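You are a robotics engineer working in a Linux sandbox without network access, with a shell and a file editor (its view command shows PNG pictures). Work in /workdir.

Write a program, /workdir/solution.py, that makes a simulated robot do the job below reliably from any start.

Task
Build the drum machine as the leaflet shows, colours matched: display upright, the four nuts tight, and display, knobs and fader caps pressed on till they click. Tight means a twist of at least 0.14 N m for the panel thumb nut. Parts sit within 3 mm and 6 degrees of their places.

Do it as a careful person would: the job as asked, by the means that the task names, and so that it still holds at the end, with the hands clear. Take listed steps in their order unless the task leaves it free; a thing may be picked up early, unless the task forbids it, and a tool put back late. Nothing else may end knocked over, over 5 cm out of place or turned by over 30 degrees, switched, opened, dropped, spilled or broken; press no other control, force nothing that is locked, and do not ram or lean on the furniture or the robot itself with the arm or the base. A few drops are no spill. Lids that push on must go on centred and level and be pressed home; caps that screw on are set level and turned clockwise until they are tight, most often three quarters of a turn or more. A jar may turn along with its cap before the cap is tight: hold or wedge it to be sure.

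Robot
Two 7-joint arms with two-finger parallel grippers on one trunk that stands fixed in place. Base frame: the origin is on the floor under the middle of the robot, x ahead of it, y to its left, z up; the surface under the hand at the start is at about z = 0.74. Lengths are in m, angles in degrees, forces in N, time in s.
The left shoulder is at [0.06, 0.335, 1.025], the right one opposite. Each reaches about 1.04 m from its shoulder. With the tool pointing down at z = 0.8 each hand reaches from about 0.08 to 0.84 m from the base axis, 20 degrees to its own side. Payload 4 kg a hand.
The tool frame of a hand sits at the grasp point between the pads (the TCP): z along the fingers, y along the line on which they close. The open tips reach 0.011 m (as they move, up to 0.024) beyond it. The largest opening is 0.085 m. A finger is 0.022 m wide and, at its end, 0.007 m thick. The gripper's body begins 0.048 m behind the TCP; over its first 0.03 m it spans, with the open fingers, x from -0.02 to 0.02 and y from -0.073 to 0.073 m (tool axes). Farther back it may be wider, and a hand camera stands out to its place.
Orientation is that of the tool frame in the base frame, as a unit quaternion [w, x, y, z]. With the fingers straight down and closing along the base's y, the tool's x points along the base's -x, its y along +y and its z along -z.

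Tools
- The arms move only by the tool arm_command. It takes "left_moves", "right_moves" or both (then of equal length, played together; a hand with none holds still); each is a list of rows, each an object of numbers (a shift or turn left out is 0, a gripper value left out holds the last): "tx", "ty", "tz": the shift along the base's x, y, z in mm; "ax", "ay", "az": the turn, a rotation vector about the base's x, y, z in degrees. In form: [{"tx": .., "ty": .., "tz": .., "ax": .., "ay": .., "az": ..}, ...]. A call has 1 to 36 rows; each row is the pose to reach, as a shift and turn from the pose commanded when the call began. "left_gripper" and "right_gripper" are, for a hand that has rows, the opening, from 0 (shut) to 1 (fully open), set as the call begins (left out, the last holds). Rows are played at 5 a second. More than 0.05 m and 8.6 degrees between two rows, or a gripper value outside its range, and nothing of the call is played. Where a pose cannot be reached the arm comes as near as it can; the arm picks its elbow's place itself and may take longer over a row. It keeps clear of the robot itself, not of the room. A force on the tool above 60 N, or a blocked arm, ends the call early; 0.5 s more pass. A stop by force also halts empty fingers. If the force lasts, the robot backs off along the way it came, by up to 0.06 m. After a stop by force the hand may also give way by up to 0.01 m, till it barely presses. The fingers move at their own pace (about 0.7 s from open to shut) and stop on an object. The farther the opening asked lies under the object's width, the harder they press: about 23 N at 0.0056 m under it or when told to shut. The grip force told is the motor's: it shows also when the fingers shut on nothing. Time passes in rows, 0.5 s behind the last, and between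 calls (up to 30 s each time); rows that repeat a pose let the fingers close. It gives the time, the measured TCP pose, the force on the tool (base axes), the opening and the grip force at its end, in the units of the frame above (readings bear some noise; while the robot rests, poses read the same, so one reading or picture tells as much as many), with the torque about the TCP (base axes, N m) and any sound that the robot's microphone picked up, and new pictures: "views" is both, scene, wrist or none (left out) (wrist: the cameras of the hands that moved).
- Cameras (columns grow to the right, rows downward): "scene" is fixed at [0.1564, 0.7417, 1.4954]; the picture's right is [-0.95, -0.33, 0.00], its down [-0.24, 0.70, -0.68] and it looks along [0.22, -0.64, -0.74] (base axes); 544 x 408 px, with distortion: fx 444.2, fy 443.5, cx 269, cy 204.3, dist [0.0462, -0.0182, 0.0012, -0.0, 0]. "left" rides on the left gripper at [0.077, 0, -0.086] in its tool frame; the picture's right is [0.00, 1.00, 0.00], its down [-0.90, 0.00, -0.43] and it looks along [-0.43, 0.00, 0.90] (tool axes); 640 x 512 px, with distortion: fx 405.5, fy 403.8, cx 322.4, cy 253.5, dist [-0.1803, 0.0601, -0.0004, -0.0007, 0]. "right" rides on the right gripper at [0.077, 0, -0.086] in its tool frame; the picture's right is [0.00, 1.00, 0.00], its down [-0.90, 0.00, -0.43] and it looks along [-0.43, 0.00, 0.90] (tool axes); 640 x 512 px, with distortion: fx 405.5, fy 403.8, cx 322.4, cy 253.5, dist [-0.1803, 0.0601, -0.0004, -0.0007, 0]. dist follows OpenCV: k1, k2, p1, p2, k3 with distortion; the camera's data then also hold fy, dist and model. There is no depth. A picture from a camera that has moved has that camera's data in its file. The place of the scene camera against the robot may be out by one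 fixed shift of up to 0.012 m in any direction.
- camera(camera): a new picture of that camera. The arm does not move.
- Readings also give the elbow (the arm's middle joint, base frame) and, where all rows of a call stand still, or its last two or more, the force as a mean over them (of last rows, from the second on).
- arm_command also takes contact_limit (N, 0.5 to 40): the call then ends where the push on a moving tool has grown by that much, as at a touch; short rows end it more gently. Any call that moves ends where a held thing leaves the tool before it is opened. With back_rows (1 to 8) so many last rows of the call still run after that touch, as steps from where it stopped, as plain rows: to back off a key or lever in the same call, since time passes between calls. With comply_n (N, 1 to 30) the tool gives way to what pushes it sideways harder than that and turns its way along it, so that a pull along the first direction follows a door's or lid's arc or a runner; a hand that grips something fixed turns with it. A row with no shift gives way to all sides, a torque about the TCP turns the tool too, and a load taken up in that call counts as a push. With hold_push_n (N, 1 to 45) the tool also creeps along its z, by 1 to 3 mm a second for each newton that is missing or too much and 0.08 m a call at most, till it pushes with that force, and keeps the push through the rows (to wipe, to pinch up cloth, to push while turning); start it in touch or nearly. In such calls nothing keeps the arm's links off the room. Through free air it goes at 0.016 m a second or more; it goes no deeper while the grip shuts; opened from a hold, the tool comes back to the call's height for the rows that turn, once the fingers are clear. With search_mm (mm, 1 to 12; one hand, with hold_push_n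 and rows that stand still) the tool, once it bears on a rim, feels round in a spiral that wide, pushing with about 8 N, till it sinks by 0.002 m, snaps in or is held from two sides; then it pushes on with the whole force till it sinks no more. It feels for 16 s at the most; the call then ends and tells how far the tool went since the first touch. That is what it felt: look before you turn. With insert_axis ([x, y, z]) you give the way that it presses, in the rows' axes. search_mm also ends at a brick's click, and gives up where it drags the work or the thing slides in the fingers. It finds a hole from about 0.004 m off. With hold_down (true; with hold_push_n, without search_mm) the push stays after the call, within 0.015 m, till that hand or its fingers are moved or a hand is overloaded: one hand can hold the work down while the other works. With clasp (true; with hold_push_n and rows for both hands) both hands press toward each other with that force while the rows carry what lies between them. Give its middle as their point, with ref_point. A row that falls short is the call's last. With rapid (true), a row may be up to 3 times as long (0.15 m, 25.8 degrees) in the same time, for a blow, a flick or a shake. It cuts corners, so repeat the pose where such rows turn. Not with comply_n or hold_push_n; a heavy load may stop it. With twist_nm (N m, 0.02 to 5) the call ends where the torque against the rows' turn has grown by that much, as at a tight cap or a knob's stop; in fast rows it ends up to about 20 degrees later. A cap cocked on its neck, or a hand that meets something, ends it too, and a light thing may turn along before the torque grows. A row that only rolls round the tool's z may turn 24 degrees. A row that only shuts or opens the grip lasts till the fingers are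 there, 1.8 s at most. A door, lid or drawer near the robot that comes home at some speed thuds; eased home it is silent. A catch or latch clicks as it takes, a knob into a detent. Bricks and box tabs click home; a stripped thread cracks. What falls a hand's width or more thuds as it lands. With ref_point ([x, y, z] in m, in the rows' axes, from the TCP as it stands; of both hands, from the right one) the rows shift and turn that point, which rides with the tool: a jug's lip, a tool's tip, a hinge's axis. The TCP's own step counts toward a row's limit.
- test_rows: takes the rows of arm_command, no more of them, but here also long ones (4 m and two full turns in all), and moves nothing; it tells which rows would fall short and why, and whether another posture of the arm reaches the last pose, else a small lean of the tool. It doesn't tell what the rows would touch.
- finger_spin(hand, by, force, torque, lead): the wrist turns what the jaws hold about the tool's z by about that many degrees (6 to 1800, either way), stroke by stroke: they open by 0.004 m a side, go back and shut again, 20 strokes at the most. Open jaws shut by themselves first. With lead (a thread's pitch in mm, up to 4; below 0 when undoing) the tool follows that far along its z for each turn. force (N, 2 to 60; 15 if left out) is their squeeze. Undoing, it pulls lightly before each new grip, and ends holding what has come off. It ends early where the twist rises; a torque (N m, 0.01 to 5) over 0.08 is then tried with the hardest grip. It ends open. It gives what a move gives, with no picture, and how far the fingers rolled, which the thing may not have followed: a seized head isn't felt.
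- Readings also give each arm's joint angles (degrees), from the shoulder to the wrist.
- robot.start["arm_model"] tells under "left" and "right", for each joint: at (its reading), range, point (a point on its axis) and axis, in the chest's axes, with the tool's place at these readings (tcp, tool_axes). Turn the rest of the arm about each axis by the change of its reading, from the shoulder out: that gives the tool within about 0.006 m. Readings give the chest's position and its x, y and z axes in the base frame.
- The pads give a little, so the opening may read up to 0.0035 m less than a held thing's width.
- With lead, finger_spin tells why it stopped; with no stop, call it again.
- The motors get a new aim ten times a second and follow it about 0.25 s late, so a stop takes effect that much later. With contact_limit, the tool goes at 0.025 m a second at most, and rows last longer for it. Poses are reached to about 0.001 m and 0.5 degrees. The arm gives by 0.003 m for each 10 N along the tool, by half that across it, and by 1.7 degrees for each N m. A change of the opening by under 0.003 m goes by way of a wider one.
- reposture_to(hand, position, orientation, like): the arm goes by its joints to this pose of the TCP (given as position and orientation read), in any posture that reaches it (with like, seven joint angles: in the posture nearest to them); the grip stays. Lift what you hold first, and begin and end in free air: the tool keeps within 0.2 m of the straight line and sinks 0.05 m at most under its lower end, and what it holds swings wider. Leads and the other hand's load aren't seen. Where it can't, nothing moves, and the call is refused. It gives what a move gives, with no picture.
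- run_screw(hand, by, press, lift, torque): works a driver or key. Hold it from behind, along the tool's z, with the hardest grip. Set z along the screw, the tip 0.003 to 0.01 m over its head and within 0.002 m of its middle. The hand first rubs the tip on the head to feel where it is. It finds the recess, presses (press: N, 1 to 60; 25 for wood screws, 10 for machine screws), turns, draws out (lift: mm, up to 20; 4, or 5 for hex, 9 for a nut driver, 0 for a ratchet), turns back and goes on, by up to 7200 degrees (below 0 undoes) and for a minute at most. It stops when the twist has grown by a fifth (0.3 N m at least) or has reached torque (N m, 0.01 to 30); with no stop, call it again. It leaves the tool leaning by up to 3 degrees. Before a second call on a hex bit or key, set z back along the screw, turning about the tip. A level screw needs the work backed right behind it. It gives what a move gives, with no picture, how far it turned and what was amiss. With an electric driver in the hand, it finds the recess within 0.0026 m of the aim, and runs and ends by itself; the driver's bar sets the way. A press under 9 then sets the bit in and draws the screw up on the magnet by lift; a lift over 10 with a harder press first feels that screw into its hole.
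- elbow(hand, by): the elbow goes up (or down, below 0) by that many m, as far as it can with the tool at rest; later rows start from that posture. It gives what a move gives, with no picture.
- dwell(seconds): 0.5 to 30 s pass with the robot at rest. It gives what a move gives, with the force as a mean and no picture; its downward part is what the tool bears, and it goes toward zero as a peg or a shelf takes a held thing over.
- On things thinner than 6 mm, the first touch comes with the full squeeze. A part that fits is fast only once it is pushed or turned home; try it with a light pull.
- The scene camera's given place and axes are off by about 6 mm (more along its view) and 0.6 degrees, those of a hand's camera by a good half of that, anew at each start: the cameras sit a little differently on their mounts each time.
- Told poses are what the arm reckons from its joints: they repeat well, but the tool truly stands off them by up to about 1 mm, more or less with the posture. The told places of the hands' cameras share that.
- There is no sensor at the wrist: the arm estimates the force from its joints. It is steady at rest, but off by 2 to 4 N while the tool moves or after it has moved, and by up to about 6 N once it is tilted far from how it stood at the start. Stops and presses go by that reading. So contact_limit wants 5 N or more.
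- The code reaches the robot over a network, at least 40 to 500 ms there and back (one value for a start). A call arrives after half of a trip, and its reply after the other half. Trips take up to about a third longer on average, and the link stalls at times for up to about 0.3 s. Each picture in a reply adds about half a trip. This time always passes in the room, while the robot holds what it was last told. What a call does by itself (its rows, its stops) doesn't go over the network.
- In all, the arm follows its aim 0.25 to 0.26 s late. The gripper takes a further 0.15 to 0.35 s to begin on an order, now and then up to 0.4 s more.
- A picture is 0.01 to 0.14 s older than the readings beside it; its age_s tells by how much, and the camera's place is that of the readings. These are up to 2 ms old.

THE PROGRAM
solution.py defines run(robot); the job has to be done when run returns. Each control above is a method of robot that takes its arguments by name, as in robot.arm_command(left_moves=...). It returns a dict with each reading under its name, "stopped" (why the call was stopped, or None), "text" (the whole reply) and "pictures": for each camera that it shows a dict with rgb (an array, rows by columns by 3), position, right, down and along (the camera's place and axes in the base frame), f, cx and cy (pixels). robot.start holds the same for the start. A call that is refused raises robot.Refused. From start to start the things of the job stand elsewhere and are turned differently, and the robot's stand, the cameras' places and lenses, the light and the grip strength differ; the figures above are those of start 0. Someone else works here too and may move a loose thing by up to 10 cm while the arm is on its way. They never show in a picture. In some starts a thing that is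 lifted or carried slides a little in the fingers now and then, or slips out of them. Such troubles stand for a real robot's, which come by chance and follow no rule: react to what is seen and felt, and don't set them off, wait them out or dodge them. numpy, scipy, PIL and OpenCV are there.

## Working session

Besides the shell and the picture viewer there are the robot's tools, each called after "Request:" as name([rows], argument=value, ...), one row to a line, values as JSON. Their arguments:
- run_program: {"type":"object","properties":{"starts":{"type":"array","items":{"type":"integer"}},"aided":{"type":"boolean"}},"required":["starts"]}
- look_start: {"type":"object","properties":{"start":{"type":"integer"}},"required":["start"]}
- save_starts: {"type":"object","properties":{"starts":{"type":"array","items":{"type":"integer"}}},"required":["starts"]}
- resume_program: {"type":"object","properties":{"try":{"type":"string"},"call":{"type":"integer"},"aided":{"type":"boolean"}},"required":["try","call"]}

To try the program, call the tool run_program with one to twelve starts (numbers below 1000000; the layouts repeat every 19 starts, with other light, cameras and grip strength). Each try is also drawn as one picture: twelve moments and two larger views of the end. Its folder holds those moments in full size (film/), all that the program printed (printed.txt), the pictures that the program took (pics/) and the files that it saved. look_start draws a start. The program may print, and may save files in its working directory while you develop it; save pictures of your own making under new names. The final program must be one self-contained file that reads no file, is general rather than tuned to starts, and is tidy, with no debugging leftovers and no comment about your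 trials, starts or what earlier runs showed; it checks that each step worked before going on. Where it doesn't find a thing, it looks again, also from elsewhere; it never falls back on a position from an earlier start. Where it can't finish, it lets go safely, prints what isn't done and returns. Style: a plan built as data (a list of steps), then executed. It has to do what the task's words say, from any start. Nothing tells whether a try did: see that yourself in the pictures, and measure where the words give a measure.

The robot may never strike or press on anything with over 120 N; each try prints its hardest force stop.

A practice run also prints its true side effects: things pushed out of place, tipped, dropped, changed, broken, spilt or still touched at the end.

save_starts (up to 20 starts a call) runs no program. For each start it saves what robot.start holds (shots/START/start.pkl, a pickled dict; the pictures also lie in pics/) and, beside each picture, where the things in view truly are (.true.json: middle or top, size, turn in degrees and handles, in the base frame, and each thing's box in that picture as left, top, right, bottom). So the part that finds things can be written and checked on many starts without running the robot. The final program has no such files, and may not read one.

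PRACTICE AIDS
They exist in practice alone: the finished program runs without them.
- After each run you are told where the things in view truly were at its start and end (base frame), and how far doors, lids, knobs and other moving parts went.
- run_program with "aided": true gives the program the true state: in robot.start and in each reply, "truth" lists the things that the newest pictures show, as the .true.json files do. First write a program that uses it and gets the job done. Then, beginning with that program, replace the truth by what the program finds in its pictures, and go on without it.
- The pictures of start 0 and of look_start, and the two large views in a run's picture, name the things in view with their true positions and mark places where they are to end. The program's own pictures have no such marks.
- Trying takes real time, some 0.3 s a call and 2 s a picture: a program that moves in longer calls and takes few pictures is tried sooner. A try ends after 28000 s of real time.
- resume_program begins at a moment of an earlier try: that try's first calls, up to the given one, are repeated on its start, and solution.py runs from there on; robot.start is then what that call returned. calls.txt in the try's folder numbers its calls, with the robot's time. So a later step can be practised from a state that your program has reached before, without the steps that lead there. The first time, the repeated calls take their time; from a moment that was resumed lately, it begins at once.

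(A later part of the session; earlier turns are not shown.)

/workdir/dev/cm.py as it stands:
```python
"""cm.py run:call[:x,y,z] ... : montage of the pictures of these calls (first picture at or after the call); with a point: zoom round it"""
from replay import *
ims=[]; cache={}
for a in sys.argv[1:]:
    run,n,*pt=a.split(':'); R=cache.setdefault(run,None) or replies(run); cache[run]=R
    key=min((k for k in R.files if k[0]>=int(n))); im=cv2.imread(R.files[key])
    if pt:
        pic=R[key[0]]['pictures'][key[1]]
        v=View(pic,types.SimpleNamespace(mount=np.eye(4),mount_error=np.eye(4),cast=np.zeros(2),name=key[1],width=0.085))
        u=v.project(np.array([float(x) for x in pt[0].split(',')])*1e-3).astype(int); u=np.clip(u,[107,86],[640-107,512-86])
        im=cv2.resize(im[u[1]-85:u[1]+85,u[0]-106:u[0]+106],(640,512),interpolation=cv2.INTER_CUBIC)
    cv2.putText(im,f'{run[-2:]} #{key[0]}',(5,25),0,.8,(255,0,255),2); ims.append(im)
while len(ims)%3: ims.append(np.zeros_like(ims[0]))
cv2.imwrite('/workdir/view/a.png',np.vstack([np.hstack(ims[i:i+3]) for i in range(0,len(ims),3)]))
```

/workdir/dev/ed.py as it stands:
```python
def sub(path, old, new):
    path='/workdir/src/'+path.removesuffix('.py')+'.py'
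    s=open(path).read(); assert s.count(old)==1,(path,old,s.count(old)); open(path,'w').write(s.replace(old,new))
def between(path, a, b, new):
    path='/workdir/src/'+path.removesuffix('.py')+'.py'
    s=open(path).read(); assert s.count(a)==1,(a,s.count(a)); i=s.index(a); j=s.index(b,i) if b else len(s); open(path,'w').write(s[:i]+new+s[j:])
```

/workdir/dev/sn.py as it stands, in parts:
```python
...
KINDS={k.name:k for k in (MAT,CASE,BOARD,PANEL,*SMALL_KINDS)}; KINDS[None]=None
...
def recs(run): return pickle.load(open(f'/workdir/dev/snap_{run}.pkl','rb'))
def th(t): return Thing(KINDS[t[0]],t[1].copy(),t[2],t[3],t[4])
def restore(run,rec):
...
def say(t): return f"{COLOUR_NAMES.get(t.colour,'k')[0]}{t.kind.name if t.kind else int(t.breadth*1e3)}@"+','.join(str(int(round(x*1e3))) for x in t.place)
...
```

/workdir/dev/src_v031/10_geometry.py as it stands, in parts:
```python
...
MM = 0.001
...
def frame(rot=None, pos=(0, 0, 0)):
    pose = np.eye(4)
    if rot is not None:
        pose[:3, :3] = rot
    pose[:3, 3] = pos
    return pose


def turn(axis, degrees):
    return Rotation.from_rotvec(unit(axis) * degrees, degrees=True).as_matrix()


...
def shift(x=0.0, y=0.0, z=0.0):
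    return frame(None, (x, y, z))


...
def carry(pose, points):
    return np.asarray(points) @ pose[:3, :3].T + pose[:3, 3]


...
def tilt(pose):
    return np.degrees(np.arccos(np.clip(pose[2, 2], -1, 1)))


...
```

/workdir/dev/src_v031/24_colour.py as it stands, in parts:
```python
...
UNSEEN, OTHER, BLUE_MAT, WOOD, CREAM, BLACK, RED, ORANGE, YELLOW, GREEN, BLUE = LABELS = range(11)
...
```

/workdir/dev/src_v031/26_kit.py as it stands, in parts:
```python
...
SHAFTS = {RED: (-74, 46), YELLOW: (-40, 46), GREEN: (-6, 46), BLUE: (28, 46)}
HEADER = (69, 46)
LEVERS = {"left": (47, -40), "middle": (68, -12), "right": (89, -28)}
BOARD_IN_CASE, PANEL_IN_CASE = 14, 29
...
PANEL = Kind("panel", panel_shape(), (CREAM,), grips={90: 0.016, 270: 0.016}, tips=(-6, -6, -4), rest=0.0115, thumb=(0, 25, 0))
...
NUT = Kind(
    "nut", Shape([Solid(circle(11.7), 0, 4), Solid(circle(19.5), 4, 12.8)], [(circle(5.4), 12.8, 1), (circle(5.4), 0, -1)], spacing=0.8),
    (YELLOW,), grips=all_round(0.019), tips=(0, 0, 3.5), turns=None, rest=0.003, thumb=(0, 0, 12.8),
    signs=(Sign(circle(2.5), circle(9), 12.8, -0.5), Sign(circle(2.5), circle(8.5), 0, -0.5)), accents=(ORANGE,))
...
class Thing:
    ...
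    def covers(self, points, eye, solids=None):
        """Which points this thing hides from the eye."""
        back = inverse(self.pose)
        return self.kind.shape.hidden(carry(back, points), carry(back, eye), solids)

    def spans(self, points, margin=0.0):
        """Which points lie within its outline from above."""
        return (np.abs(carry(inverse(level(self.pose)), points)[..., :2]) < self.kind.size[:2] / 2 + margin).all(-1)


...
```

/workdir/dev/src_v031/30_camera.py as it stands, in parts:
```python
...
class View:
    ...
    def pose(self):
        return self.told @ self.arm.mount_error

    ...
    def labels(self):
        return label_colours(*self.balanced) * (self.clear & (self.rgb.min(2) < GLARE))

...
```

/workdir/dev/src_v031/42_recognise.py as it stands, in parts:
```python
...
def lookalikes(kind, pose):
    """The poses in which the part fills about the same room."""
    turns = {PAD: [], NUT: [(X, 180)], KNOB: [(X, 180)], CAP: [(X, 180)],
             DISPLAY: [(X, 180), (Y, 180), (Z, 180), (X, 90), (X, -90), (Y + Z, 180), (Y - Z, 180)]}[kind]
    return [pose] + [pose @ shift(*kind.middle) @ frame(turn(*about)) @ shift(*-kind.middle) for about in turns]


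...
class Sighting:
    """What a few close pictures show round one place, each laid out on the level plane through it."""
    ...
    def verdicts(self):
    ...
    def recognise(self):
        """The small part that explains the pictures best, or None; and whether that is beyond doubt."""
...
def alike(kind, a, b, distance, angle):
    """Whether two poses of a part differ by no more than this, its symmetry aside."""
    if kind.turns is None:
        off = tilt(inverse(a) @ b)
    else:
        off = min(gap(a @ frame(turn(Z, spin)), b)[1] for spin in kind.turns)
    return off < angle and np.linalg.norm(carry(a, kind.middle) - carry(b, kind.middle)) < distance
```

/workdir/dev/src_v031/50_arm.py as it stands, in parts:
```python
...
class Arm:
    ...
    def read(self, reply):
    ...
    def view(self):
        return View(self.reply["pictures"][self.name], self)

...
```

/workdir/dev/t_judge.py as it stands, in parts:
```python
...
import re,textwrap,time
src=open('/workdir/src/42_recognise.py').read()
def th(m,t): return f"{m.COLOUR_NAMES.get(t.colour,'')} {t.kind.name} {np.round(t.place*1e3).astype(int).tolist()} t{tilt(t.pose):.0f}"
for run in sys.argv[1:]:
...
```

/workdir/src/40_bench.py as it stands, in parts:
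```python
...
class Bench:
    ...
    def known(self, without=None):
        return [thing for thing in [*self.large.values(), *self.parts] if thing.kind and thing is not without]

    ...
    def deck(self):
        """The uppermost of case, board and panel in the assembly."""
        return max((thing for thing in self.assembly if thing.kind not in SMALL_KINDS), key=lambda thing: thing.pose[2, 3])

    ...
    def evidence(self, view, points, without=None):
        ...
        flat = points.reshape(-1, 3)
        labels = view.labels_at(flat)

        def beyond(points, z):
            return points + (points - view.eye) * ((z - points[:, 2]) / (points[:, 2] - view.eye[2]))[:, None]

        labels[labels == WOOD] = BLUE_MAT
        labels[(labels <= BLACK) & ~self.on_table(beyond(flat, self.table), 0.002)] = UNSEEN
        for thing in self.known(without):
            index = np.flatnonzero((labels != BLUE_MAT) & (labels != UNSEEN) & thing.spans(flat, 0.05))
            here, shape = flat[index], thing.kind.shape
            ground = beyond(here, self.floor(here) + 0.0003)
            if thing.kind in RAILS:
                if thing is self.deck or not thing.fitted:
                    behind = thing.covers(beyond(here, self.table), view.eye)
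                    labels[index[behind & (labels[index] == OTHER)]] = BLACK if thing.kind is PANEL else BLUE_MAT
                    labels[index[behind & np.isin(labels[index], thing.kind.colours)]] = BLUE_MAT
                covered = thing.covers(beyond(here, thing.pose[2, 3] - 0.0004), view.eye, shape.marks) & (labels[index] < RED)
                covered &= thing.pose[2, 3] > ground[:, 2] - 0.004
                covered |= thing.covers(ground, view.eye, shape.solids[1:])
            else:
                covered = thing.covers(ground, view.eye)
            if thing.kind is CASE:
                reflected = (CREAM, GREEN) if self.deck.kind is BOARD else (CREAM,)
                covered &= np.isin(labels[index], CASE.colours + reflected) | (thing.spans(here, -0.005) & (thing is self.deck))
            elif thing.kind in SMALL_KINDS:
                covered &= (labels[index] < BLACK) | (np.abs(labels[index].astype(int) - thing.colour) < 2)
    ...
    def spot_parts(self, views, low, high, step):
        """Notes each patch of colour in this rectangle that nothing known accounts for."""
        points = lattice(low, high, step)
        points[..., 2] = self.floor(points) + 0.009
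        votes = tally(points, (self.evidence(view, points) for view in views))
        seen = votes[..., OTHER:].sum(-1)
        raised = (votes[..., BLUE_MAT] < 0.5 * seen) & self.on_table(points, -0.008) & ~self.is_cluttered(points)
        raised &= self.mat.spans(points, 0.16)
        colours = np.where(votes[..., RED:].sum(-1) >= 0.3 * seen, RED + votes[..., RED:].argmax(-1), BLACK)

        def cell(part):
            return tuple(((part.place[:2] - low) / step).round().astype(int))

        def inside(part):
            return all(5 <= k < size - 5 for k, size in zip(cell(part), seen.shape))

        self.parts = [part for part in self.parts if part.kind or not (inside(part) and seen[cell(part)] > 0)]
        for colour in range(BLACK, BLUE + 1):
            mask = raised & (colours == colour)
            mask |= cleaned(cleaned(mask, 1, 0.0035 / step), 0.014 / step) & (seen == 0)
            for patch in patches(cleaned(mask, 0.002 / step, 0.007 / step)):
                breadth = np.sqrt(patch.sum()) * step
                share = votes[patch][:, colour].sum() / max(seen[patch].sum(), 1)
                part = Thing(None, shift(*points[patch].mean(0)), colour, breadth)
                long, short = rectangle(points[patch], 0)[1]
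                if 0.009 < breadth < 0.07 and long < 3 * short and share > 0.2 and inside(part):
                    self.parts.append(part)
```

```bash
cd /workdir/dev; cat cmpA.log | cut -c1-200; cat snapA.log; python - <<'EOF'
from ed import *
sub('40_bench.py','        for thing in self.known(without):\n            index','        for thing in reversed(self.known(without)):\n            index')
between('40_bench.py','                covered = thing.covers(beyond(here, thing.pose[2, 3] - 0.0004)','                covered &= thing.pose[2, 3] > ground','''                face = beyond(here, thing.pose[2, 3] - 0.0004)
                covered = thing.covers(face, view.eye, shape.marks) & (labels[index] < RED)
                for colour, at in SHAFTS.items() if thing.kind is PANEL else ():
                    radius = np.linalg.norm(face - carry(thing.pose, np.r_[at, 0] * MM), axis=1)
                    covered |= (labels[index] == colour) & (np.abs(radius - RING_RADIUS) < 0.003)
''')
sub('26_kit.py','HEADER = (69, 46)\n','RING_RADIUS = 0.0118    # of the coloured rings round the shafts, in m\nHEADER = (69, 46)\n')
sub('40_bench.py','''0.014 / step) & (seen == 0)''','''0.014 / step) & masked''')
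sub('40_bench.py','''
        def cell(part):''','''        masked = (seen == 0) & (points[..., 2] > self.mat.pose[2, 3] + 0.012)

        def cell(part):''')
EOF
(python cmp.py 031_start80 031_start78 > cmpA.log 2>&1 &); python cmp.py 031_start82 031_start88 > cmpB.log 2>&1; cat cmpB.log | cut -c1-200
```

```text
80 478 search rear left nut + r14@P[-75,-42] g11@P[-68,-52] g10@P[-11,38] -
80 537 search front left nut + r9@P[-64,-53] g9@P[-76,-51] -
80 541 study front left nut + k16@P[-95,-78] g12@P[-77,-55] -
80 590 search front left nut + r15@P[-70,-56] -
80 654 search front right nut + y11@P[115,-73] -
80 685 study front right nut + k14@P[133,-66] -
80 809 search blue knob + r12@P[-66,-41] g13@P[-69,-52] b17@P[58,45] -
80 819 search blue knob + k10@P[122,25] r13@P[-65,-41] g15@P[-70,-50] b16@P[58,45] -
80 836 search blue knob + r12@P[-65,-42] g15@P[-70,-51] b17@P[59,46] -
80 849 search blue knob + r12@P[-64,-41] g15@P[-69,-53] b17@P[58,46] -
80 862 search blue knob + r11@P[-64,-41] g15@P[-68,-53] b17@P[59,46] -
80 873 take_s blue knob + k14@P[113,-72] r12@P[-67,-42] g15@P[-74,-55] b20@P[59,45] -
80 877 search blue knob + k10@P[122,16] r12@P[-65,-41] g16@P[-69,-52] b17@P[58,46] -
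80 890 search blue knob + r11@P[-64,-42] g15@P[-68,-53] b17@P[59,46] -
80 904 search blue knob + r11@P[-64,-42] g13@P[-68,-52] b17@P[58,46] -
80 923 search blue knob + r11@P[-65,-41] g14@P[-68,-52] b17@P[58,46] -
80 932 take_s blue knob + g12@P[-74,-56] b16@P[58,45] -
80 942 search blue knob + k10@P[122,20] r12@P[-64,-42] g14@P[-69,-53] b17@P[59,45] -
80 963 search left fader cap + k15@P[61,-83] r16@P[-65,-49] b16@P[57,46] -
80 983 search middle fader cap + k30@P[130,7] r14@P[-63,-44] g9@P[-70,-54] b16@P[57,48] -
80 1012 search middle fader cap + k11@P[62,-81] -
80 1037 search right fader cap + k16@P[60,-82] r14@P[-62,-44] g9@P[-68,-55] b16@P[57,48] - k9@P[60,-80]
80 1050 search right fader cap + k11@P[81,-38] k11@P[112,70] r14@P[-62,-45] b16@P[57,48] -
80 1053 search right fader cap + k11@P[82,-38] k9@P[113,69] r14@P[-62,-45] g9@P[-69,-55] b16@P[57,48] -
80 1068 search right fader cap + k12@P[80,-39] k9@P[82,-52] r13@P[-59,-47] g14@P[-72,-48] b16@P[56,47] -
80 1084 search right fader cap + k11@P[81,-38] k9@P[114,77] k9@P[83,-51] r13@P[-60,-46] g13@P[-72,-48] b16@P[56,47] -
80 1095 take_s right fader cap + k16@P[83,-45] r9@P[-79,-46] g14@P[-73,-56] b16@P[56,44] -
80 1098 search right fader cap + k13@P[130,-5] k11@P[82,-40] r14@P[-63,-47] g10@P[-70,-57] b17@P[57,47] -
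80 1117 search right fader cap + k11@P[81,-38] k9@P[82,-51] r14@P[-60,-46] g9@P[-71,-51] b16@P[56,48] -
80 1135 search right fader cap + k12@P[126,-12] k11@P[82,-40] r14@P[-63,-47] g10@P[-69,-57] b16@P[57,47] -
80 1148 search right fader cap + k12@P[81,-39] k10@P[83,-51] r11@P[-61,-44] b16@P[56,47] -
80 1158 take_s right fader cap + k17@P[83,-45] k16@P[-112,72] k13@P[-115,-72] k12@P[116,72] k10@P[115,-75] r15@P[-70,-44] g11@P[-72,-56] b19@P[59,45] -
80 1165 search right fader cap + k12@P[80,-39] k10@P[82,-52] k9@P[112,78] r10@P[-61,-45] g15@P[-71,-50] b16@P[56,47] -
80 1180 search right fader cap + k11@P[81,-40] r14@P[-62,-47] g9@P[1,35] g9@P[-69,-57] b16@P[56,46] -
031_start80 [128, 123, 1]
78 22 take_s  small parts + g14@Pl[-7,44] -
78 51 search rear red pad + r30@B[-72,-6] - g9@B[72,-87]
78 64 search rear red pad + r30@B[-72,-6] - g10@B[36,-86]
78 128 search rear red pad + r21@B[-61,-9] -
78 153 search rear red pad + r30@B[-71,-7] - g12@B[-126,-59]
78 155 study rear red pad + k10@B[74,-89] - g12@B[73,-86]
78 177 search rear red pad + r28@B[-65,-10] -
78 593 search rear right nut + k20@P[131,18] -
78 658 search yellow knob + g9@P[-6,54] -
031_start78 [68, 9, 4]
026_start60 got to 450 of 452 52
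026_start63 got to 479 of 481 54
026_start65 got to 441 of 444 52
026_start66 got to 432 of 434 58
026_start67 got to 574 of 576 63
026_start69 got to 429 of 432 45
82 89 search rear orange pad + - g10@B[-127,-55]
82 102 search rear orange pad + o31@B[-28,-6] -
82 121 search rear orange pad + - g10@B[-107,-86]
82 124 study rear orange pad + - o10@B[-36,-17]
82 164 search rear yellow pad + - g9@B[127,-28]
82 219 search front orange pad + o31@B[-28,-50] - g10@B[-57,84]
82 226 search front orange pad + o31@B[-30,-49] -
82 267 search front orange pad + o30@B[-28,-49] - g10@B[-127,-59] g9@B[127,12] g9@B[127,-3]
82 288 search front orange pad + o31@B[-29,-50] -
82 291 search front orange pad + o31@B[-29,-49] -
82 314 search front orange pad + o31@B[-29,-48] -
82 323 take_s front orange pad + o32@B[-28,-50] -
82 326 search front orange pad + o30@B[-27,-49] - g13@B[127,-60] g12@B[126,-36]
82 340 search front orange pad + o31@B[-29,-49] -
82 359 search front orange pad + o31@B[-29,-49] -
82 373 search front orange pad + o30@B[-27,-50] - g10@B[127,28] g9@B[-109,86]
82 384 take_s front orange pad + o31@B[-28,-48] -
82 387 search front orange pad + o31@B[-29,-49] -
82 430 search front yellow pad + o29@B[-31,-47] - g63@B[-62,48] g9@B[122,-58]
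82 433 study front yellow pad + o32@B[-28,-50] -
82 452 search display + o35@B[-28,-50] - g13@B[57,-87] g11@B[31,-87] g9@B[90,-87]
82 455 search display + o35@B[-28,-50] -
82 470 search display + o32@B[-25,-51] -
82 482 study display + k14@Pl[-105,9] -
82 484 study display + k17@B[-28,-12] o25@B[-29,-45] -
82 487 search display + o31@B[-28,-50] -
82 490 search display + o35@B[-28,-50] - g12@B[101,-87] g9@B[81,-87]
82 500 take_s display + k14@B[-21,-3] o32@B[-30,-49] -
82 503 search display + o33@B[-27,-50] -
82 518 search display + o33@B[-26,-50] -
82 521 search display + o34@B[-28,-50] - g9@B[123,39]
82 761 study rear right nut + k16@P[104,-1] -
82 930 search left fader cap + k15@P[50,-39] -
82 951 search right fader cap + k9@P[57,-39] -
82 975 search right fader cap + k9@P[57,-37] -
82 985 take_s right fader cap + k11@P[58,-43] k9@P[77,-16] -
82 1043 search right fader cap + k10@P[57,-39] -
82 1057 search right fader cap + k10@P[57,-39] -
82 1066 take_s right fader cap + k10@P[59,-41] - k9@C[141,25]
82 1071 search right fader cap + k10@P[58,-38] -
82 1074 search right fader cap + k11@P[58,-39] -
82 1092 search right fader cap + k11@P[57,-39] -
82 1100 search right fader cap + k10@P[58,-39] -
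82 1112 search right fader cap + k10@P[58,-39] -
82 1136 take_s right fader cap + k12@P[57,-42] - k11@C[139,66] k9@C[138,-73]
031_start82 [133, 44, 23]
88 699 search green knob + g18@P[18,32] -
88 702 search green knob + g18@P[19,32] -
88 723 search green knob + g18@P[20,31] -
88 733 take_s green knob + g19@P[19,31] -
88 740 search green knob + g18@P[20,31] -
88 758 search green knob + g18@P[19,30] -
88 772 search green knob + g18@P[20,31] -
88 792 search green knob + g18@P[20,31] -
88 802 take_s green knob + g18@P[20,31] -
88 819 search green knob + g18@P[21,30] -
88 832 search green knob + g18@P[20,31] -
88 845 search green knob + g18@P[19,31] -
88 880 study blue knob + g19@P[15,20] -
88 883 search blue knob + g19@P[15,20] -
031_start88 [99, 14, 0]
```

```bash
cd /workdir/dev; cat cmpA.log | cut -c1-200 | grep -v "^80 .*r1[0-9]@P" ; cat > cmps.py <<'EOF'
"""cmps.py RUN.. : recognition with the current source against what the run found, near large things"""
from sn import *
for run in sys.argv[1:]:
    tot=[0,0]
    for rec in recs(run):
        if rec['what']!='sight' or 'result' not in rec: continue
        place=rec['bench']['parts'][rec['part']][1][:3,3]
        if not any(th(t).spans(place,0.035) for t in rec['bench']['large']): continue
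        B,views=restore(run,rec); patch=B.parts[rec['part']]
        S=Sighting(B,views,patch); vs=S.verdicts(); S.verdicts=lambda:vs; new,sure=S.recognise(); old,osure=rec['result']; tot[0]+=1
        old=old and Thing(KINDS[old[0]],old[1],old[2])
        same=(old is None and new is None) or (old and new and old.kind is new.kind and old.colour==new.colour and alike(new.kind,old.pose,new.pose,0.0015,8))
        on=B.deck.spans(place)
        if not same or sure!=osure:
            tot[1]+=1; f=lambda t:'none' if t is None else say(t)+f' t{tilt(t.pose):.0f}'
            print(run[-2:],rec['n'],rec['step'][8:],len(views),'deck' if on else '',say(patch),'old',f(old),int(osure),'new',f(new),int(sure),'|',' '.join(f'{m:.2f}/{e:.2f}{t.kind.name[:3]}' for m,e,t in vs[:2]),flush=True)
    print(run,tot,flush=True)
EOF
(python cmps.py 031_start80 031_start78 026_start60 026_start63 026_start65 > cmpA.log 2>&1 &); python cmps.py 031_start82 031_start88 026_start66 026_start67 026_start69 > cmpB.log 2>&1; sleep 20; cat cmpA.log cmpB.log | cut -c1-200
```

```text
80 537 search front left nut + r9@P[-64,-53] g9@P[-76,-51] -
80 541 study front left nut + k16@P[-95,-78] g12@P[-77,-55] -
80 654 search front right nut + y11@P[115,-73] -
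80 932 take_s blue knob + g12@P[-74,-56] b16@P[58,45] -
80 1012 search middle fader cap + k11@P[62,-81] -
80 1095 take_s right fader cap + k16@P[83,-45] r9@P[-79,-46] g14@P[-73,-56] b15@P[57,44] -
031_start80 [128, 109, 1]
78 51 search rear red pad + r30@B[-72,-6] - g9@B[72,-87]
78 64 search rear red pad + r30@B[-72,-6] - g10@B[36,-86]
78 128 search rear red pad + r21@B[-61,-9] -
78 153 search rear red pad + r30@B[-71,-7] - g12@B[-126,-59]
78 155 study rear red pad + k10@B[74,-89] - g12@B[73,-86]
78 177 search rear red pad + r28@B[-65,-10] -
031_start78 [68, 6, 4]
80 540 front left nut 2  y16@434,253,758 old ynut@435,254,753 t0 0 new ynut@435,254,755 t178 1 | 1.62/0.52nut 1.42/0.64nut
80 541 front left nut 3  y16@434,253,758 old ynut@435,254,753 t0 0 new ynut@435,253,755 t179 1 | 1.64/0.52nut 1.29/0.60nut
80 564 front left nut 3 deck y19@459,252,784 old ynut@458,252,784 t178 1 new ynut@459,252,782 t0 0 | 1.18/0.70nut 1.07/0.43nut
031_start80 [10, 3]
78 556 rear right nut 2  y12@495,160,758 old ynut@497,161,760 t112 0 new ynut@498,162,758 t89 1 | 1.73/0.69nut 1.32/0.32nut
031_start78 [11, 1]
026_start60 [3, 0]
026_start63 [2, 0]
026_start65 [1, 0]
82 124 rear orange pad 3 deck o35@474,11,772 old opad@476,10,796 t0 1 new opad@476,10,796 t0 0 | 1.17/0.55pad 1.10/0.18pad
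82 432 front yellow pad 2 deck y32@426,-11,771 old ypad@426,-13,779 t15 0 new ypad@427,-12,778 t0 0 | 1.28/0.32pad 1.25/0.25pad
82 466 display 2  g9@453,-134,758 old none 0 new none 1 | 
82 467 display 3  g9@453,-134,758 old none 0 new none 1 | 
82 481 display 2  k12@500,-147,758 old kdisplay@504,-152,772 t115 0 new kdisplay@502,-153,772 t115 0 | 1.30/0.27dis 1.23/0.13dis
82 533 display 3 deck r10@484,-19,772 old kdisplay@479,4,792 t0 0 new kdisplay@478,4,793 t0 1 | 1.70/0.47dis 1.42/0.29dis
031_start82 [41, 6]
88 230 rear left nut 2 deck y14@685,262,786 old ynut@684,262,782 t0 1 new ynut@684,262,782 t0 0 | 1.40/0.61nut 1.39/0.60nut
88 240 rear left nut 2 deck y19@695,268,784 old none 0 new yknob@694,267,781 t168 0 | 1.12/0.52kno 1.11/0.62nut
88 440 rear right nut 2 deck y12@594,181,786 old yknob@592,183,787 t135 0 new yknob@592,182,787 t144 0 | 1.19/0.43kno 1.15/0.40nut
88 441 rear right nut 3 deck y12@594,181,786 old yknob@592,183,786 t148 0 new ynut@595,184,789 t144 0 | 1.18/0.37nut 1.17/0.24nut
031_start88 [10, 4]
026_start66 [1, 0]
026_start67 [1, 0]
026_start69 [1, 0]
```

```bash
cd /workdir/dev; grep -n "#55[0-9]\]\|#56[0-9]\]\|#57[0-9]\]" ../runs/031_start80/log.txt | cut -c1-200; grep -n "#22[0-9]\]\|#23[0-9]\]\|#24[0-9]\]" ../runs/031_start88/log.txt | cut -c1-200;  python cm.py 031_start80:562:459,252,783 031_start80:563:459,252,783 031_start80:564:459,252,783 031_start88:239:695,268,784 031_start88:240:695,268,784 031_start88:241:695,268,784 031_start82:122:476,10,796 031_start82:123:476,10,796 031_start88:441:594,181,786
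```

```text
315:[1674 #552]     seen 2v at [408, 90, 756]: 1.48 e0.68 yellow nut [409, 90, 751] t2 | 1.37 e0.48 yellow nut [408, 90, 753] t177
316:[1677 #553]     seen 3v at [408, 90, 756]: 1.48 e0.67 yellow nut [409, 90, 751] t2 | 1.29 e0.36 yellow nut [408, 90, 753] t179
317:[1677 #553]   plan yellow nut [409, 90, 753] t0: left seat cost0.0 w0.019/0.027 lean0
318:[1682 #554]     confirm s0.62 [0.8, 0.8, -0.0] hd-0.6 t0.0
319:[1687 #556]     grasped w0.02
320:[1691 #558]     in hand [-0.0, 0.1, -0.0] hd0.0 t0.0
321:[1691 #558]     confirm>deck s0.87 [-0.5, -0.2, 0.3] hd-0.1 t0.0
322:[1694 #559]     lowered True [0.1, 0.3, 2.3] hd-0.1 t0.2 F[1.5, 0.4, -1.5]
323:[1697 #561]     looks_seated>deck s0.90 [0.0, 0.2, -0.1] hd0.0 t0.0
324:[1697 #561]     looks_seated s0.37 [5.5, -2.3, -11.0] hd0.7 t0.0
325:[1697 #561]     does not look seated
326:[1706 #563]     study>deck s0.82 [0.3, 0.1, -0.0] hd0.0 t0.0
327:[1706 #563]     seen 2v at [459, 252, 784]: 1.21 e0.70 yellow nut [459, 252, 780] t4 | 1.15 e0.49 yellow nut [459, 254, 782] t178
328:[1709 #564]     study>deck s0.85 [0.0, 0.0, -0.0] hd0.0 t0.0
329:[1709 #564]     seen 3v at [459, 252, 784]: 1.44 e0.53 yellow nut [458, 252, 783] t178 | 1.13 e0.69 yellow nut [459, 252, 780] t4
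330:[1709 #564]   plan yellow nut [458, 252, 784] t178: left stage [400.0, 168.4, 761.2] hd-30.0 t90.0 cost1.3 w0.019/0.027 lean43
331:[1715 #565]     confirm s0.65 [0.4, -0.0, -0.0] hd4.2 t0.2
332:[1720 #567]     grasped w0.0184
333:[1740 #574]     seen 2v at [400, 162, 761]: 1.27 e0.36 yellow nut [401, 162, 758] t76 | 1.23 e0.34 yellow nut [400, 162, 757] t95
334:[1744 #575]     seen 3v at [400, 162, 761]: 1.73 e0.66 yellow nut [400, 163, 758] t90 | 1.31 e0.35 yellow nut [400, 162, 756] t51
335:[1744 #575]   plan yellow nut [400, 163, 758] t90: right stage [400.0, -50.0, 752.5] hd-120.0 t0.0 cost5.0 w0.019/0.024 lean45
336:[1752 #577]     reposture left  [299.6, 580.3, 1030.0] F [-0.4, -0.7, -1.6] w 0.0851 []
337:[1759 #579]     reposture right  [401.4, 112.3, 911.3] F [1.0, -4.7, 0.4] w 0.0851 []
171:[706 #220] DEV DROP yellow nut [390, 252, 746] t0 seat 8/15 [606, 265, 850]
172:[707 #221] !! SETBACK dev drop
173:[727 #228]     seen 2v at [456, 78, 758]: 1.90 e0.74 yellow nut [454, 77, 755] t2 | 1.48 e0.41 yellow nut [454, 78, 755] t22
174:[735 #230]     study>deck s0.86 [0.6, -0.3, 0.0] hd-0.0 t0.0
175:[735 #230]     seen 2v at [685, 262, 786]: 1.39 e0.60 yellow nut [684, 262, 780] t3 | 1.24 e0.46 yellow knob [683, 261, 780] t162
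176:[735 #230]   plan yellow nut [684, 262, 782] t0: left seat cost0.2 w0.019/0.027 lean0
177:[741 #231]     confirm s0.55 [0.7, -0.1, -0.0] hd-1.2 t0.0
178:[746 #233]     grasped w0.0196
179:[749 #235]     in hand [0.4, -0.1, -0.2] hd0.0 t0.0
180:[749 #235]     confirm>deck s0.92 [0.0, 0.3, -0.0] hd0.0 t0.0
181:[752 #236]     lowered True [-0.5, 0.1, 2.7] hd-0.0 t0.2 F[0.0, -2.0, -0.4]
182:[756 #238]     looks_seated>deck s0.90 [-0.1, 0.0, -0.2] hd-0.0 t0.0
183:[756 #238]     looks_seated s0.70 [0.7, -2.3, -10.3] hd-1.3 t0.0
184:[756 #238]     does not look seated
185:[766 #240]     study>deck s0.85 [-0.2, -0.2, 0.5] hd-0.1 t0.0
186:[766 #240]     seen 2v at [695, 268, 784]: 1.07 e0.62 yellow nut [694, 268, 781] t2 | 1.06 e0.52 yellow knob [694, 267, 779] t168
187:[772 #241]     study>deck s0.85 [0.0, -0.1, -0.1] hd0.0 t0.0
188:[772 #241]     seen 3v at [695, 268, 784]: 1.05 e0.59 yellow nut [694, 268, 781] t0 | 1.04 e0.45 yellow knob [695, 267, 780] t163
189:[781 #243]     study>deck s0.84 [0.1, 0.2, -0.2] hd-0.0 t0.0
190:[781 #243]     seen 2v at [694, 268, 787]: 1.65 e0.68 yellow nut [694, 268, 784] t178 | 1.17 e0.43 yellow nut [693, 269, 783] t70
191:[781 #243]   plan yellow nut [694, 268, 784] t178: left stage [488.0, 124.4, 761.2] hd45.0 t90.0 cost1.0 w0.019/0.028 lean44
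192:[788 #244]     confirm s0.59 [0.0, 0.2, 0.0] hd2.9 t0.1
193:[792 #246]     grasped w0.0189
194:[795 #248] DEV DROP yellow nut [694, 268, 784] t178 stage 3/20 [674, 248, 853]
195:[797 #249] !! SETBACK dev drop
```

View /workdir/view/a.png

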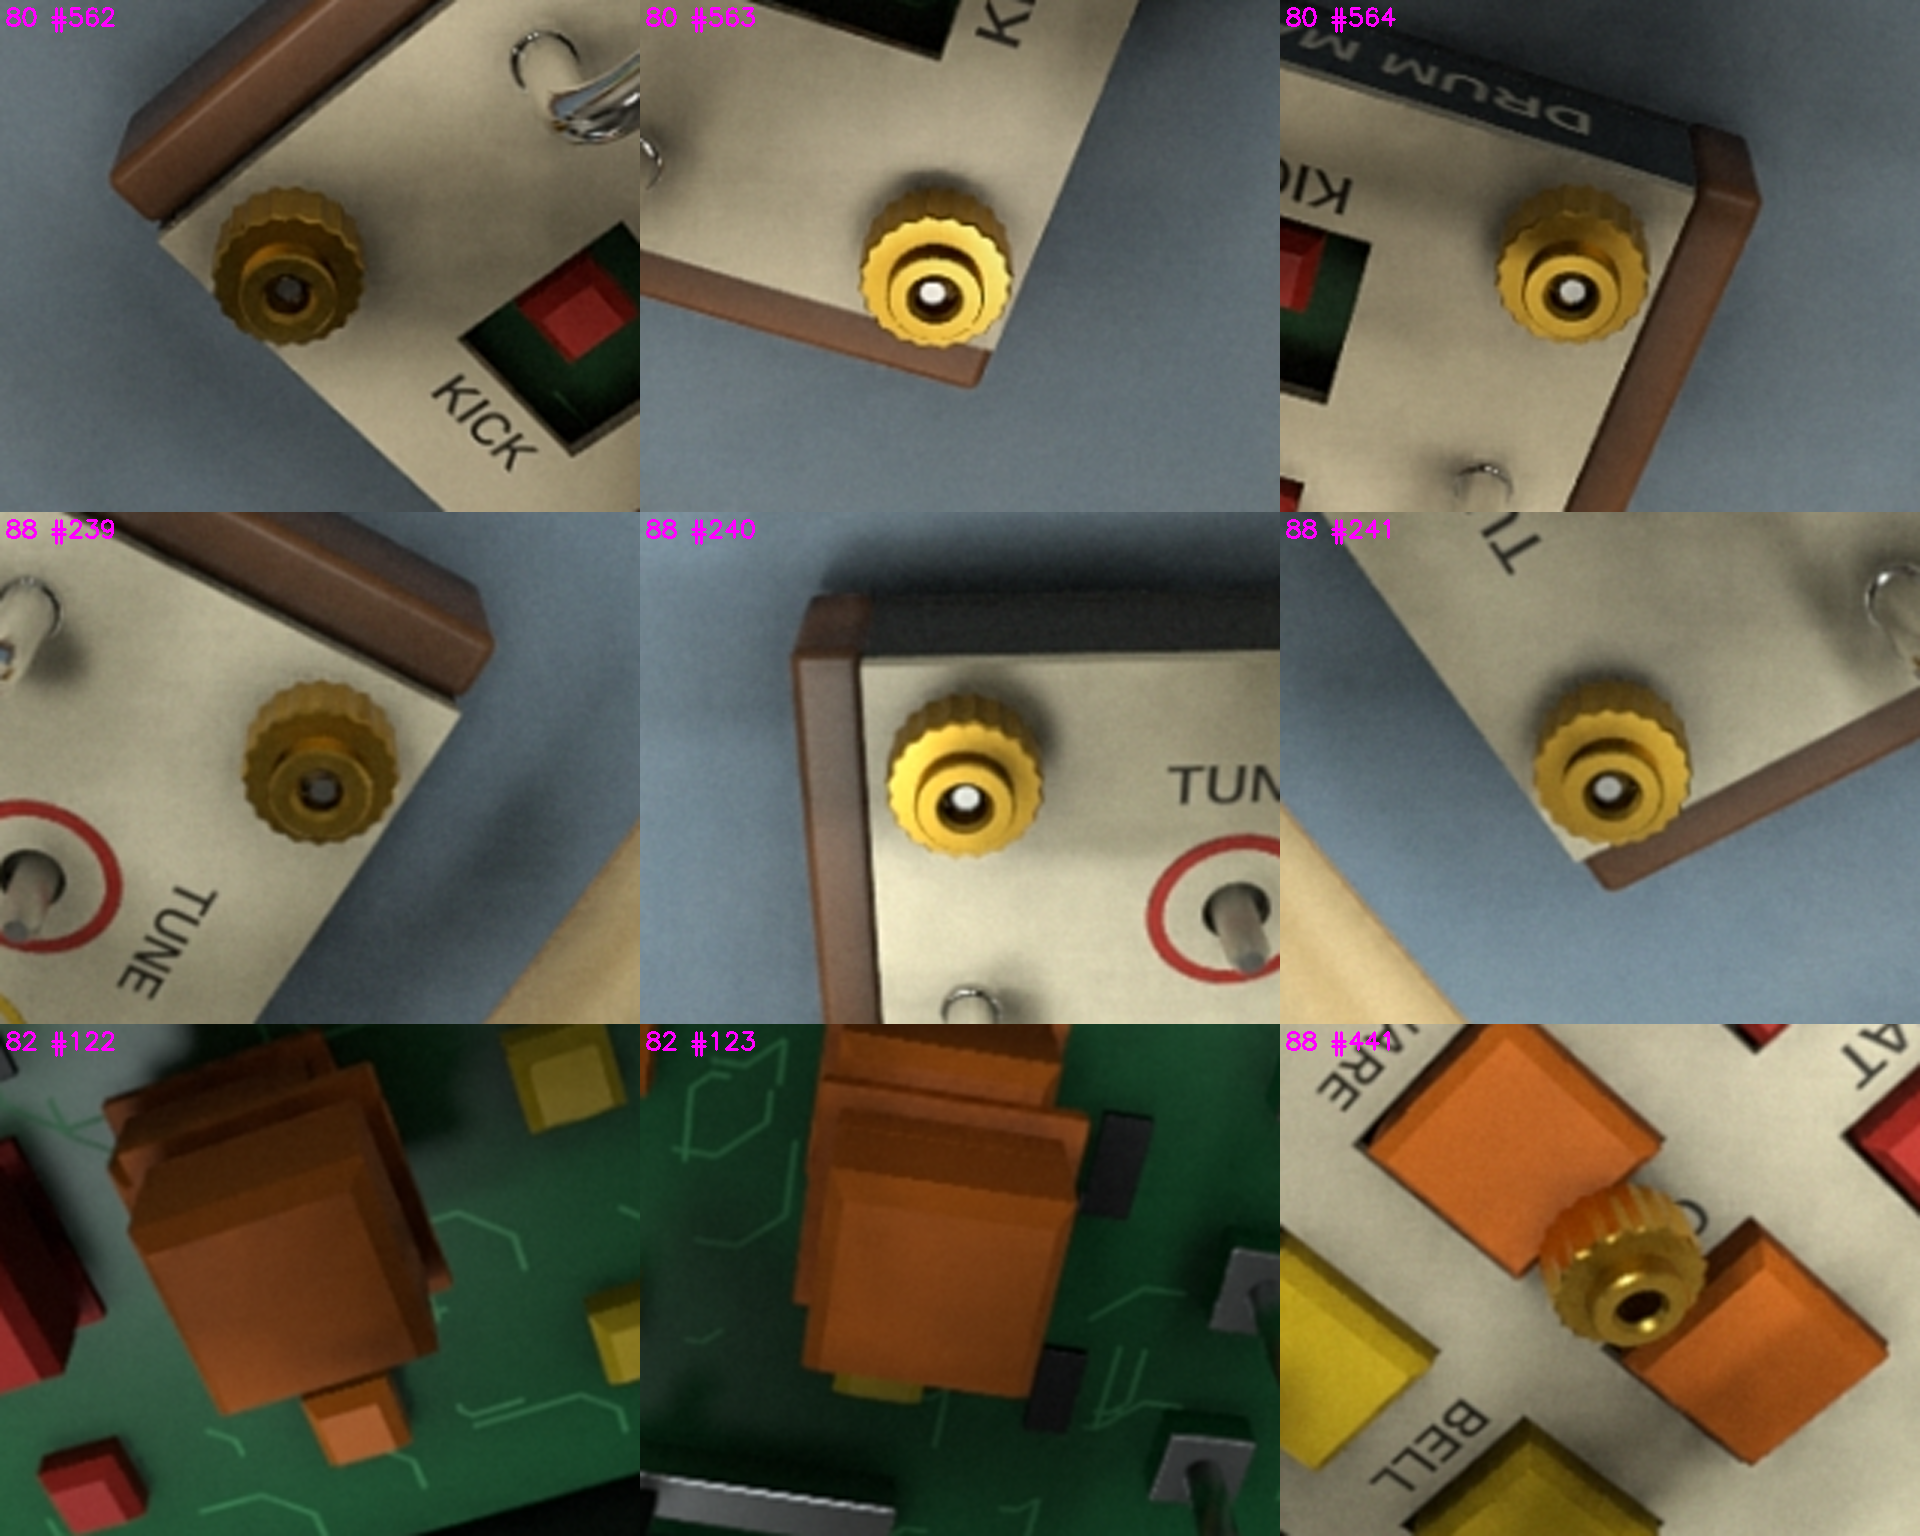

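```bash
cd /workdir/dev; python - <<'EOF'
from ed import *
sub('42_recognise.py','''    return [pose] + [pose @ shift(*kind.middle) @ frame(turn(*about)) @ shift(*-kind.middle) for about in turns]''','''    pivot = kind.core if kind is NUT else kind.middle
    return [pose] + [pose @ shift(*pivot) @ frame(turn(*about)) @ shift(*-pivot) for about in turns]''')
s=open('cmps.py').read()
s=s.replace("        if not any(th(t).spans(place,0.035) for t in rec['bench']['large']): continue\n","        if os.environ.get('ONLY'):\n            if rec['bench']['parts'][rec['part']][2] not in eval(os.environ['ONLY']): continue\n        elif not any(th(t).spans(place,0.035) for t in rec['bench']['large']): continue\n")
open('cmps.py','w').write(s)
EOF
export ONLY='(YELLOW,)'; (python cmps.py 031_start80 031_start78 026_start60 026_start63 026_start65 > cmpA.log 2>&1 &); python cmps.py 031_start82 031_start88 026_start66 026_start67 026_start69 > cmpB.log 2>&1; sleep 20; cat cmpA.log cmpB.log | cut -c1-200
```

```text
80 540 front left nut 2  y16@434,253,758 old ynut@435,254,753 t0 0 new ynut@435,254,755 t179 1 | 1.79/0.66nut 1.42/0.64nut
80 541 front left nut 3  y16@434,253,758 old ynut@435,254,753 t0 0 new ynut@435,254,755 t179 1 | 1.80/0.63nut 1.31/0.43nut
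80 552 front left nut 2  y19@408,90,756 old ynut@409,90,753 t0 0 new ynut@409,90,755 t179 1 | 1.83/0.67nut 1.48/0.68nut
80 553 front left nut 3  y19@408,90,756 old ynut@409,90,753 t0 1 new ynut@409,90,755 t179 1 | 1.82/0.66nut 1.48/0.67nut
80 563 front left nut 2 deck y19@459,252,784 old ynut@459,252,782 t0 0 new ynut@459,252,784 t179 1 | 1.78/0.67nut 1.28/0.54nut
80 656 front right nut 2  y13@398,183,758 old ynut@400,185,759 t78 1 new ynut@399,186,760 t109 0 | 1.16/0.38nut 1.13/0.32nut
031_start80 [22, 6]
78 421 front left nut 2  y17@362,329,749 old ynut@363,330,750 t77 0 new ynut@365,330,750 t89 1 | 1.65/0.58nut 1.14/0.33nut
78 556 rear right nut 2  y12@495,160,758 old ynut@497,161,760 t112 0 new ynut@498,162,758 t89 1 | 1.73/0.69nut 1.32/0.32nut
031_start78 [28, 2]
60 257 front right nut 2  y17@339,68,749 old ynut@340,67,744 t0 0 new ynut@340,67,747 t177 1 | 1.71/0.52nut 1.40/0.61nut
026_start60 [12, 1]
63 323 rear right nut 2  y17@250,333,749 old yknob@251,333,752 t27 0 new ynut@252,333,750 t90 1 | 1.49/0.43nut 1.34/0.33kno
63 324 rear right nut 3  y17@250,333,749 old ynut@251,333,750 t88 1 new ynut@250,332,749 t33 0 | 1.22/0.36nut 1.20/0.36nut
026_start63 [13, 2]
026_start65 [8, 0]
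82 279 front orange pad 3  y16@249,334,749 old ynut@252,332,750 t90 1 new ynut@252,332,748 t9 0 | 1.20/0.31nut 1.17/0.19kno
82 432 front yellow pad 2 deck y32@426,-11,771 old ypad@426,-13,779 t15 0 new ypad@427,-12,778 t0 0 | 1.28/0.32pad 1.25/0.25pad
031_start82 [23, 2]
88 230 rear left nut 2 deck y14@685,262,786 old ynut@684,262,782 t0 1 new ynut@685,262,784 t179 1 | 1.80/0.65nut 1.78/0.63nut
88 240 rear left nut 2 deck y19@695,268,784 old none 0 new ynut@694,268,785 t179 1 | 1.70/0.59nut 1.12/0.52kno
88 241 rear left nut 3 deck y19@695,268,784 old none 0 new ynut@694,268,784 t179 1 | 1.75/0.61nut 1.08/0.42kno
88 377 front right nut 2 deck y15@641,226,786 old ynut@642,227,782 t0 0 new ynut@642,227,784 t179 1 | 1.82/0.65nut 1.60/0.49nut
88 378 front right nut 3 deck y15@641,226,786 old ynut@642,227,782 t0 1 new ynut@642,228,784 t179 1 | 1.83/0.64nut 1.47/0.64nut
88 440 rear right nut 2 deck y12@594,181,786 old yknob@592,183,787 t135 0 new yknob@592,182,787 t144 0 | 1.19/0.43kno 1.17/0.40nut
88 441 rear right nut 3 deck y12@594,181,786 old yknob@592,183,786 t148 0 new ynut@593,185,786 t28 1 | 1.34/0.49nut 1.18/0.37nut
031_start88 [21, 7]
026_start66 [8, 0]
026_start67 [14, 0]
026_start69 [9, 0]
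```

```bash
cd /workdir/dev; python - <<'EOF'
from ed import *
sub('42_recognise.py','''    pivot = kind.core if kind is NUT else kind.middle
    return [pose] + [pose @ shift(*pivot) @ frame(turn(*about)) @ shift(*-pivot) for about in turns]''','''    pivots = [kind.middle] + [kind.core] * (kind is NUT)
    return [pose] + [pose @ shift(*pivot) @ frame(turn(*about)) @ shift(*-pivot) for about in turns for pivot in pivots]''')
EOF
grep -n "#25[5-9]\]\|#26[0-9]\]\|#27[0-9]\]" ../runs/026_start60/log.txt | cut -c1-200 | head -30;  grep -n "#37[0-9]\]" ../runs/031_start88/log.txt | cut -c1-200
export ONLY='(YELLOW,)'; (python cmps.py 031_start80 031_start78 026_start60 026_start63 026_start65 > cmpA.log 2>&1 &); python cmps.py 031_start82 031_start88 026_start66 026_start67 026_start69 > cmpB.log 2>&1; sleep 20; cat cmpA.log cmpB.log | cut -c1-200
```

```text
187:[849 #255] STEP fit the front right nut
188:[857 #257]     seen 2v at [339, 68, 749]: 1.40 e0.61 yellow nut [340, 67, 742] t4 | 1.29 e0.42 yellow nut [340, 67, 744] t177
189:[861 #258]     seen 3v at [339, 68, 749]: 1.70 e0.50 yellow nut [340, 67, 746] t178 | 1.35 e0.52 yellow nut [340, 67, 742] t2
190:[861 #258]   plan yellow nut [340, 67, 747] t178: left stage [411.2, 43.5, 761.2] hd150.0 t90.0 cost1.5 w0.019/0.028 lean47
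191:[872 #260]     confirm s0.58 [-0.3, 0.3, 0.0] hd-0.3 t0.0
192:[876 #262]     grasped w0.0187
193:[896 #269]     seen 2v at [408, 38, 761]: 1.61 e0.59 yellow nut [406, 38, 758] t90 | 1.25 e0.30 yellow nut [407, 38, 759] t90
194:[896 #269]   plan yellow nut [406, 38, 758] t90: left stage [408.0, 38.0, 750.7] hd-30.0 t0.0 cost0.6 w0.019/0.028 lean45
195:[901 #270]     confirm s0.57 [0.6, -0.0, 0.3] hd-0.0 t2.0
196:[905 #272]     grasped w0.0183
197:[924 #279]     seen 2v at [408, 38, 757]: 1.84 e0.66 yellow nut [408, 39, 755] t2 | 1.83 e0.65 yellow nut [408, 39, 755] t2
198:[924 #279]   plan yellow nut [408, 39, 755] t0: left seat cost0.0 w0.019/0.027 lean0
249:[1243 #371]     finger_sp left  [551.3, 267.9, 804.6] F [-0.9, -1.9, 0.0] w 0.0296 ['fingers rolled: 11.0', 'strokes: 2', 'stopped: the twist at the wrist rose to the torque asked for']
250:[1246 #373] STEP fit the front right nut
251:[1256 #375]     seen 2v at [501, -52, 758]: 1.97 e0.76 yellow knob [501, -53, 758] t1 | 1.55 e0.83 yellow knob [501, -53, 756] t179
252:[1265 #377]     study>deck s0.80 [-1.2, 0.5, 0.1] hd0.0 t0.0
253:[1265 #377]     seen 2v at [641, 226, 786]: 1.48 e0.66 yellow nut [642, 227, 780] t3 | 1.38 e0.48 yellow nut [641, 227, 781] t177
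254:[1270 #378]     study>deck s0.81 [-0.0, -0.1, -0.0] hd-0.0 t0.0
255:[1270 #378]     seen 3v at [641, 226, 786]: 1.45 e0.64 yellow nut [642, 227, 780] t2 | 1.18 e0.45 yellow nut [642, 227, 781] t21
256:[1270 #378]   plan yellow nut [642, 227, 782] t0: left stage [480.0, 86.0, 749.2] hd0.0 t0.0 cost0.2 w0.019/0.028 lean0
257:[1275 #379]     confirm s0.51 [-0.5, -0.1, -0.0] hd0.9 t0.0
80 540 front left nut 2  y16@434,253,758 old ynut@435,254,753 t0 0 new ynut@435,254,755 t179 1 | 1.79/0.66nut 1.62/0.52nut
80 541 front left nut 3  y16@434,253,758 old ynut@435,254,753 t0 0 new ynut@435,254,755 t179 1 | 1.80/0.63nut 1.64/0.52nut
80 552 front left nut 2  y19@408,90,756 old ynut@409,90,753 t0 0 new ynut@409,90,755 t179 1 | 1.83/0.67nut 1.48/0.68nut
80 553 front left nut 3  y19@408,90,756 old ynut@409,90,753 t0 1 new ynut@409,90,755 t179 1 | 1.82/0.66nut 1.48/0.67nut
80 563 front left nut 2 deck y19@459,252,784 old ynut@459,252,782 t0 0 new ynut@459,252,784 t179 1 | 1.78/0.67nut 1.28/0.54nut
031_start80 [22, 5]
78 421 front left nut 2  y17@362,329,749 old ynut@363,330,750 t77 0 new ynut@365,330,750 t89 1 | 1.65/0.58nut 1.21/0.26nut
78 556 rear right nut 2  y12@495,160,758 old ynut@497,161,760 t112 0 new ynut@498,162,758 t89 1 | 1.73/0.69nut 1.32/0.32nut
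031_start78 [28, 2]
60 257 front right nut 2  y17@339,68,749 old ynut@340,67,744 t0 0 new ynut@340,67,747 t177 1 | 1.71/0.52nut 1.40/0.61nut
026_start60 [12, 1]
63 323 rear right nut 2  y17@250,333,749 old yknob@251,333,752 t27 0 new ynut@252,333,750 t90 1 | 1.49/0.43nut 1.34/0.33kno
026_start63 [13, 1]
026_start65 [8, 0]
82 432 front yellow pad 2 deck y32@426,-11,771 old ypad@426,-13,779 t15 0 new ypad@427,-12,778 t0 0 | 1.28/0.32pad 1.25/0.25pad
031_start82 [23, 1]
88 230 rear left nut 2 deck y14@685,262,786 old ynut@684,262,782 t0 1 new ynut@685,262,784 t179 1 | 1.80/0.65nut 1.78/0.63nut
88 240 rear left nut 2 deck y19@695,268,784 old none 0 new ynut@694,268,785 t179 1 | 1.70/0.59nut 1.12/0.52kno
88 241 rear left nut 3 deck y19@695,268,784 old none 0 new ynut@694,268,784 t179 1 | 1.75/0.61nut 1.08/0.42kno
88 377 front right nut 2 deck y15@641,226,786 old ynut@642,227,782 t0 0 new ynut@642,227,784 t179 1 | 1.82/0.65nut 1.60/0.49nut
88 378 front right nut 3 deck y15@641,226,786 old ynut@642,227,782 t0 1 new ynut@642,228,784 t179 1 | 1.83/0.64nut 1.47/0.64nut
88 440 rear right nut 2 deck y12@594,181,786 old yknob@592,183,787 t135 0 new yknob@592,182,787 t144 0 | 1.19/0.43kno 1.17/0.40nut
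88 441 rear right nut 3 deck y12@594,181,786 old yknob@592,183,786 t148 0 new ynut@593,185,786 t28 1 | 1.34/0.49nut 1.18/0.37nut
031_start88 [21, 7]
026_start66 [8, 0]
026_start67 [14, 0]
026_start69 [9, 0]
```

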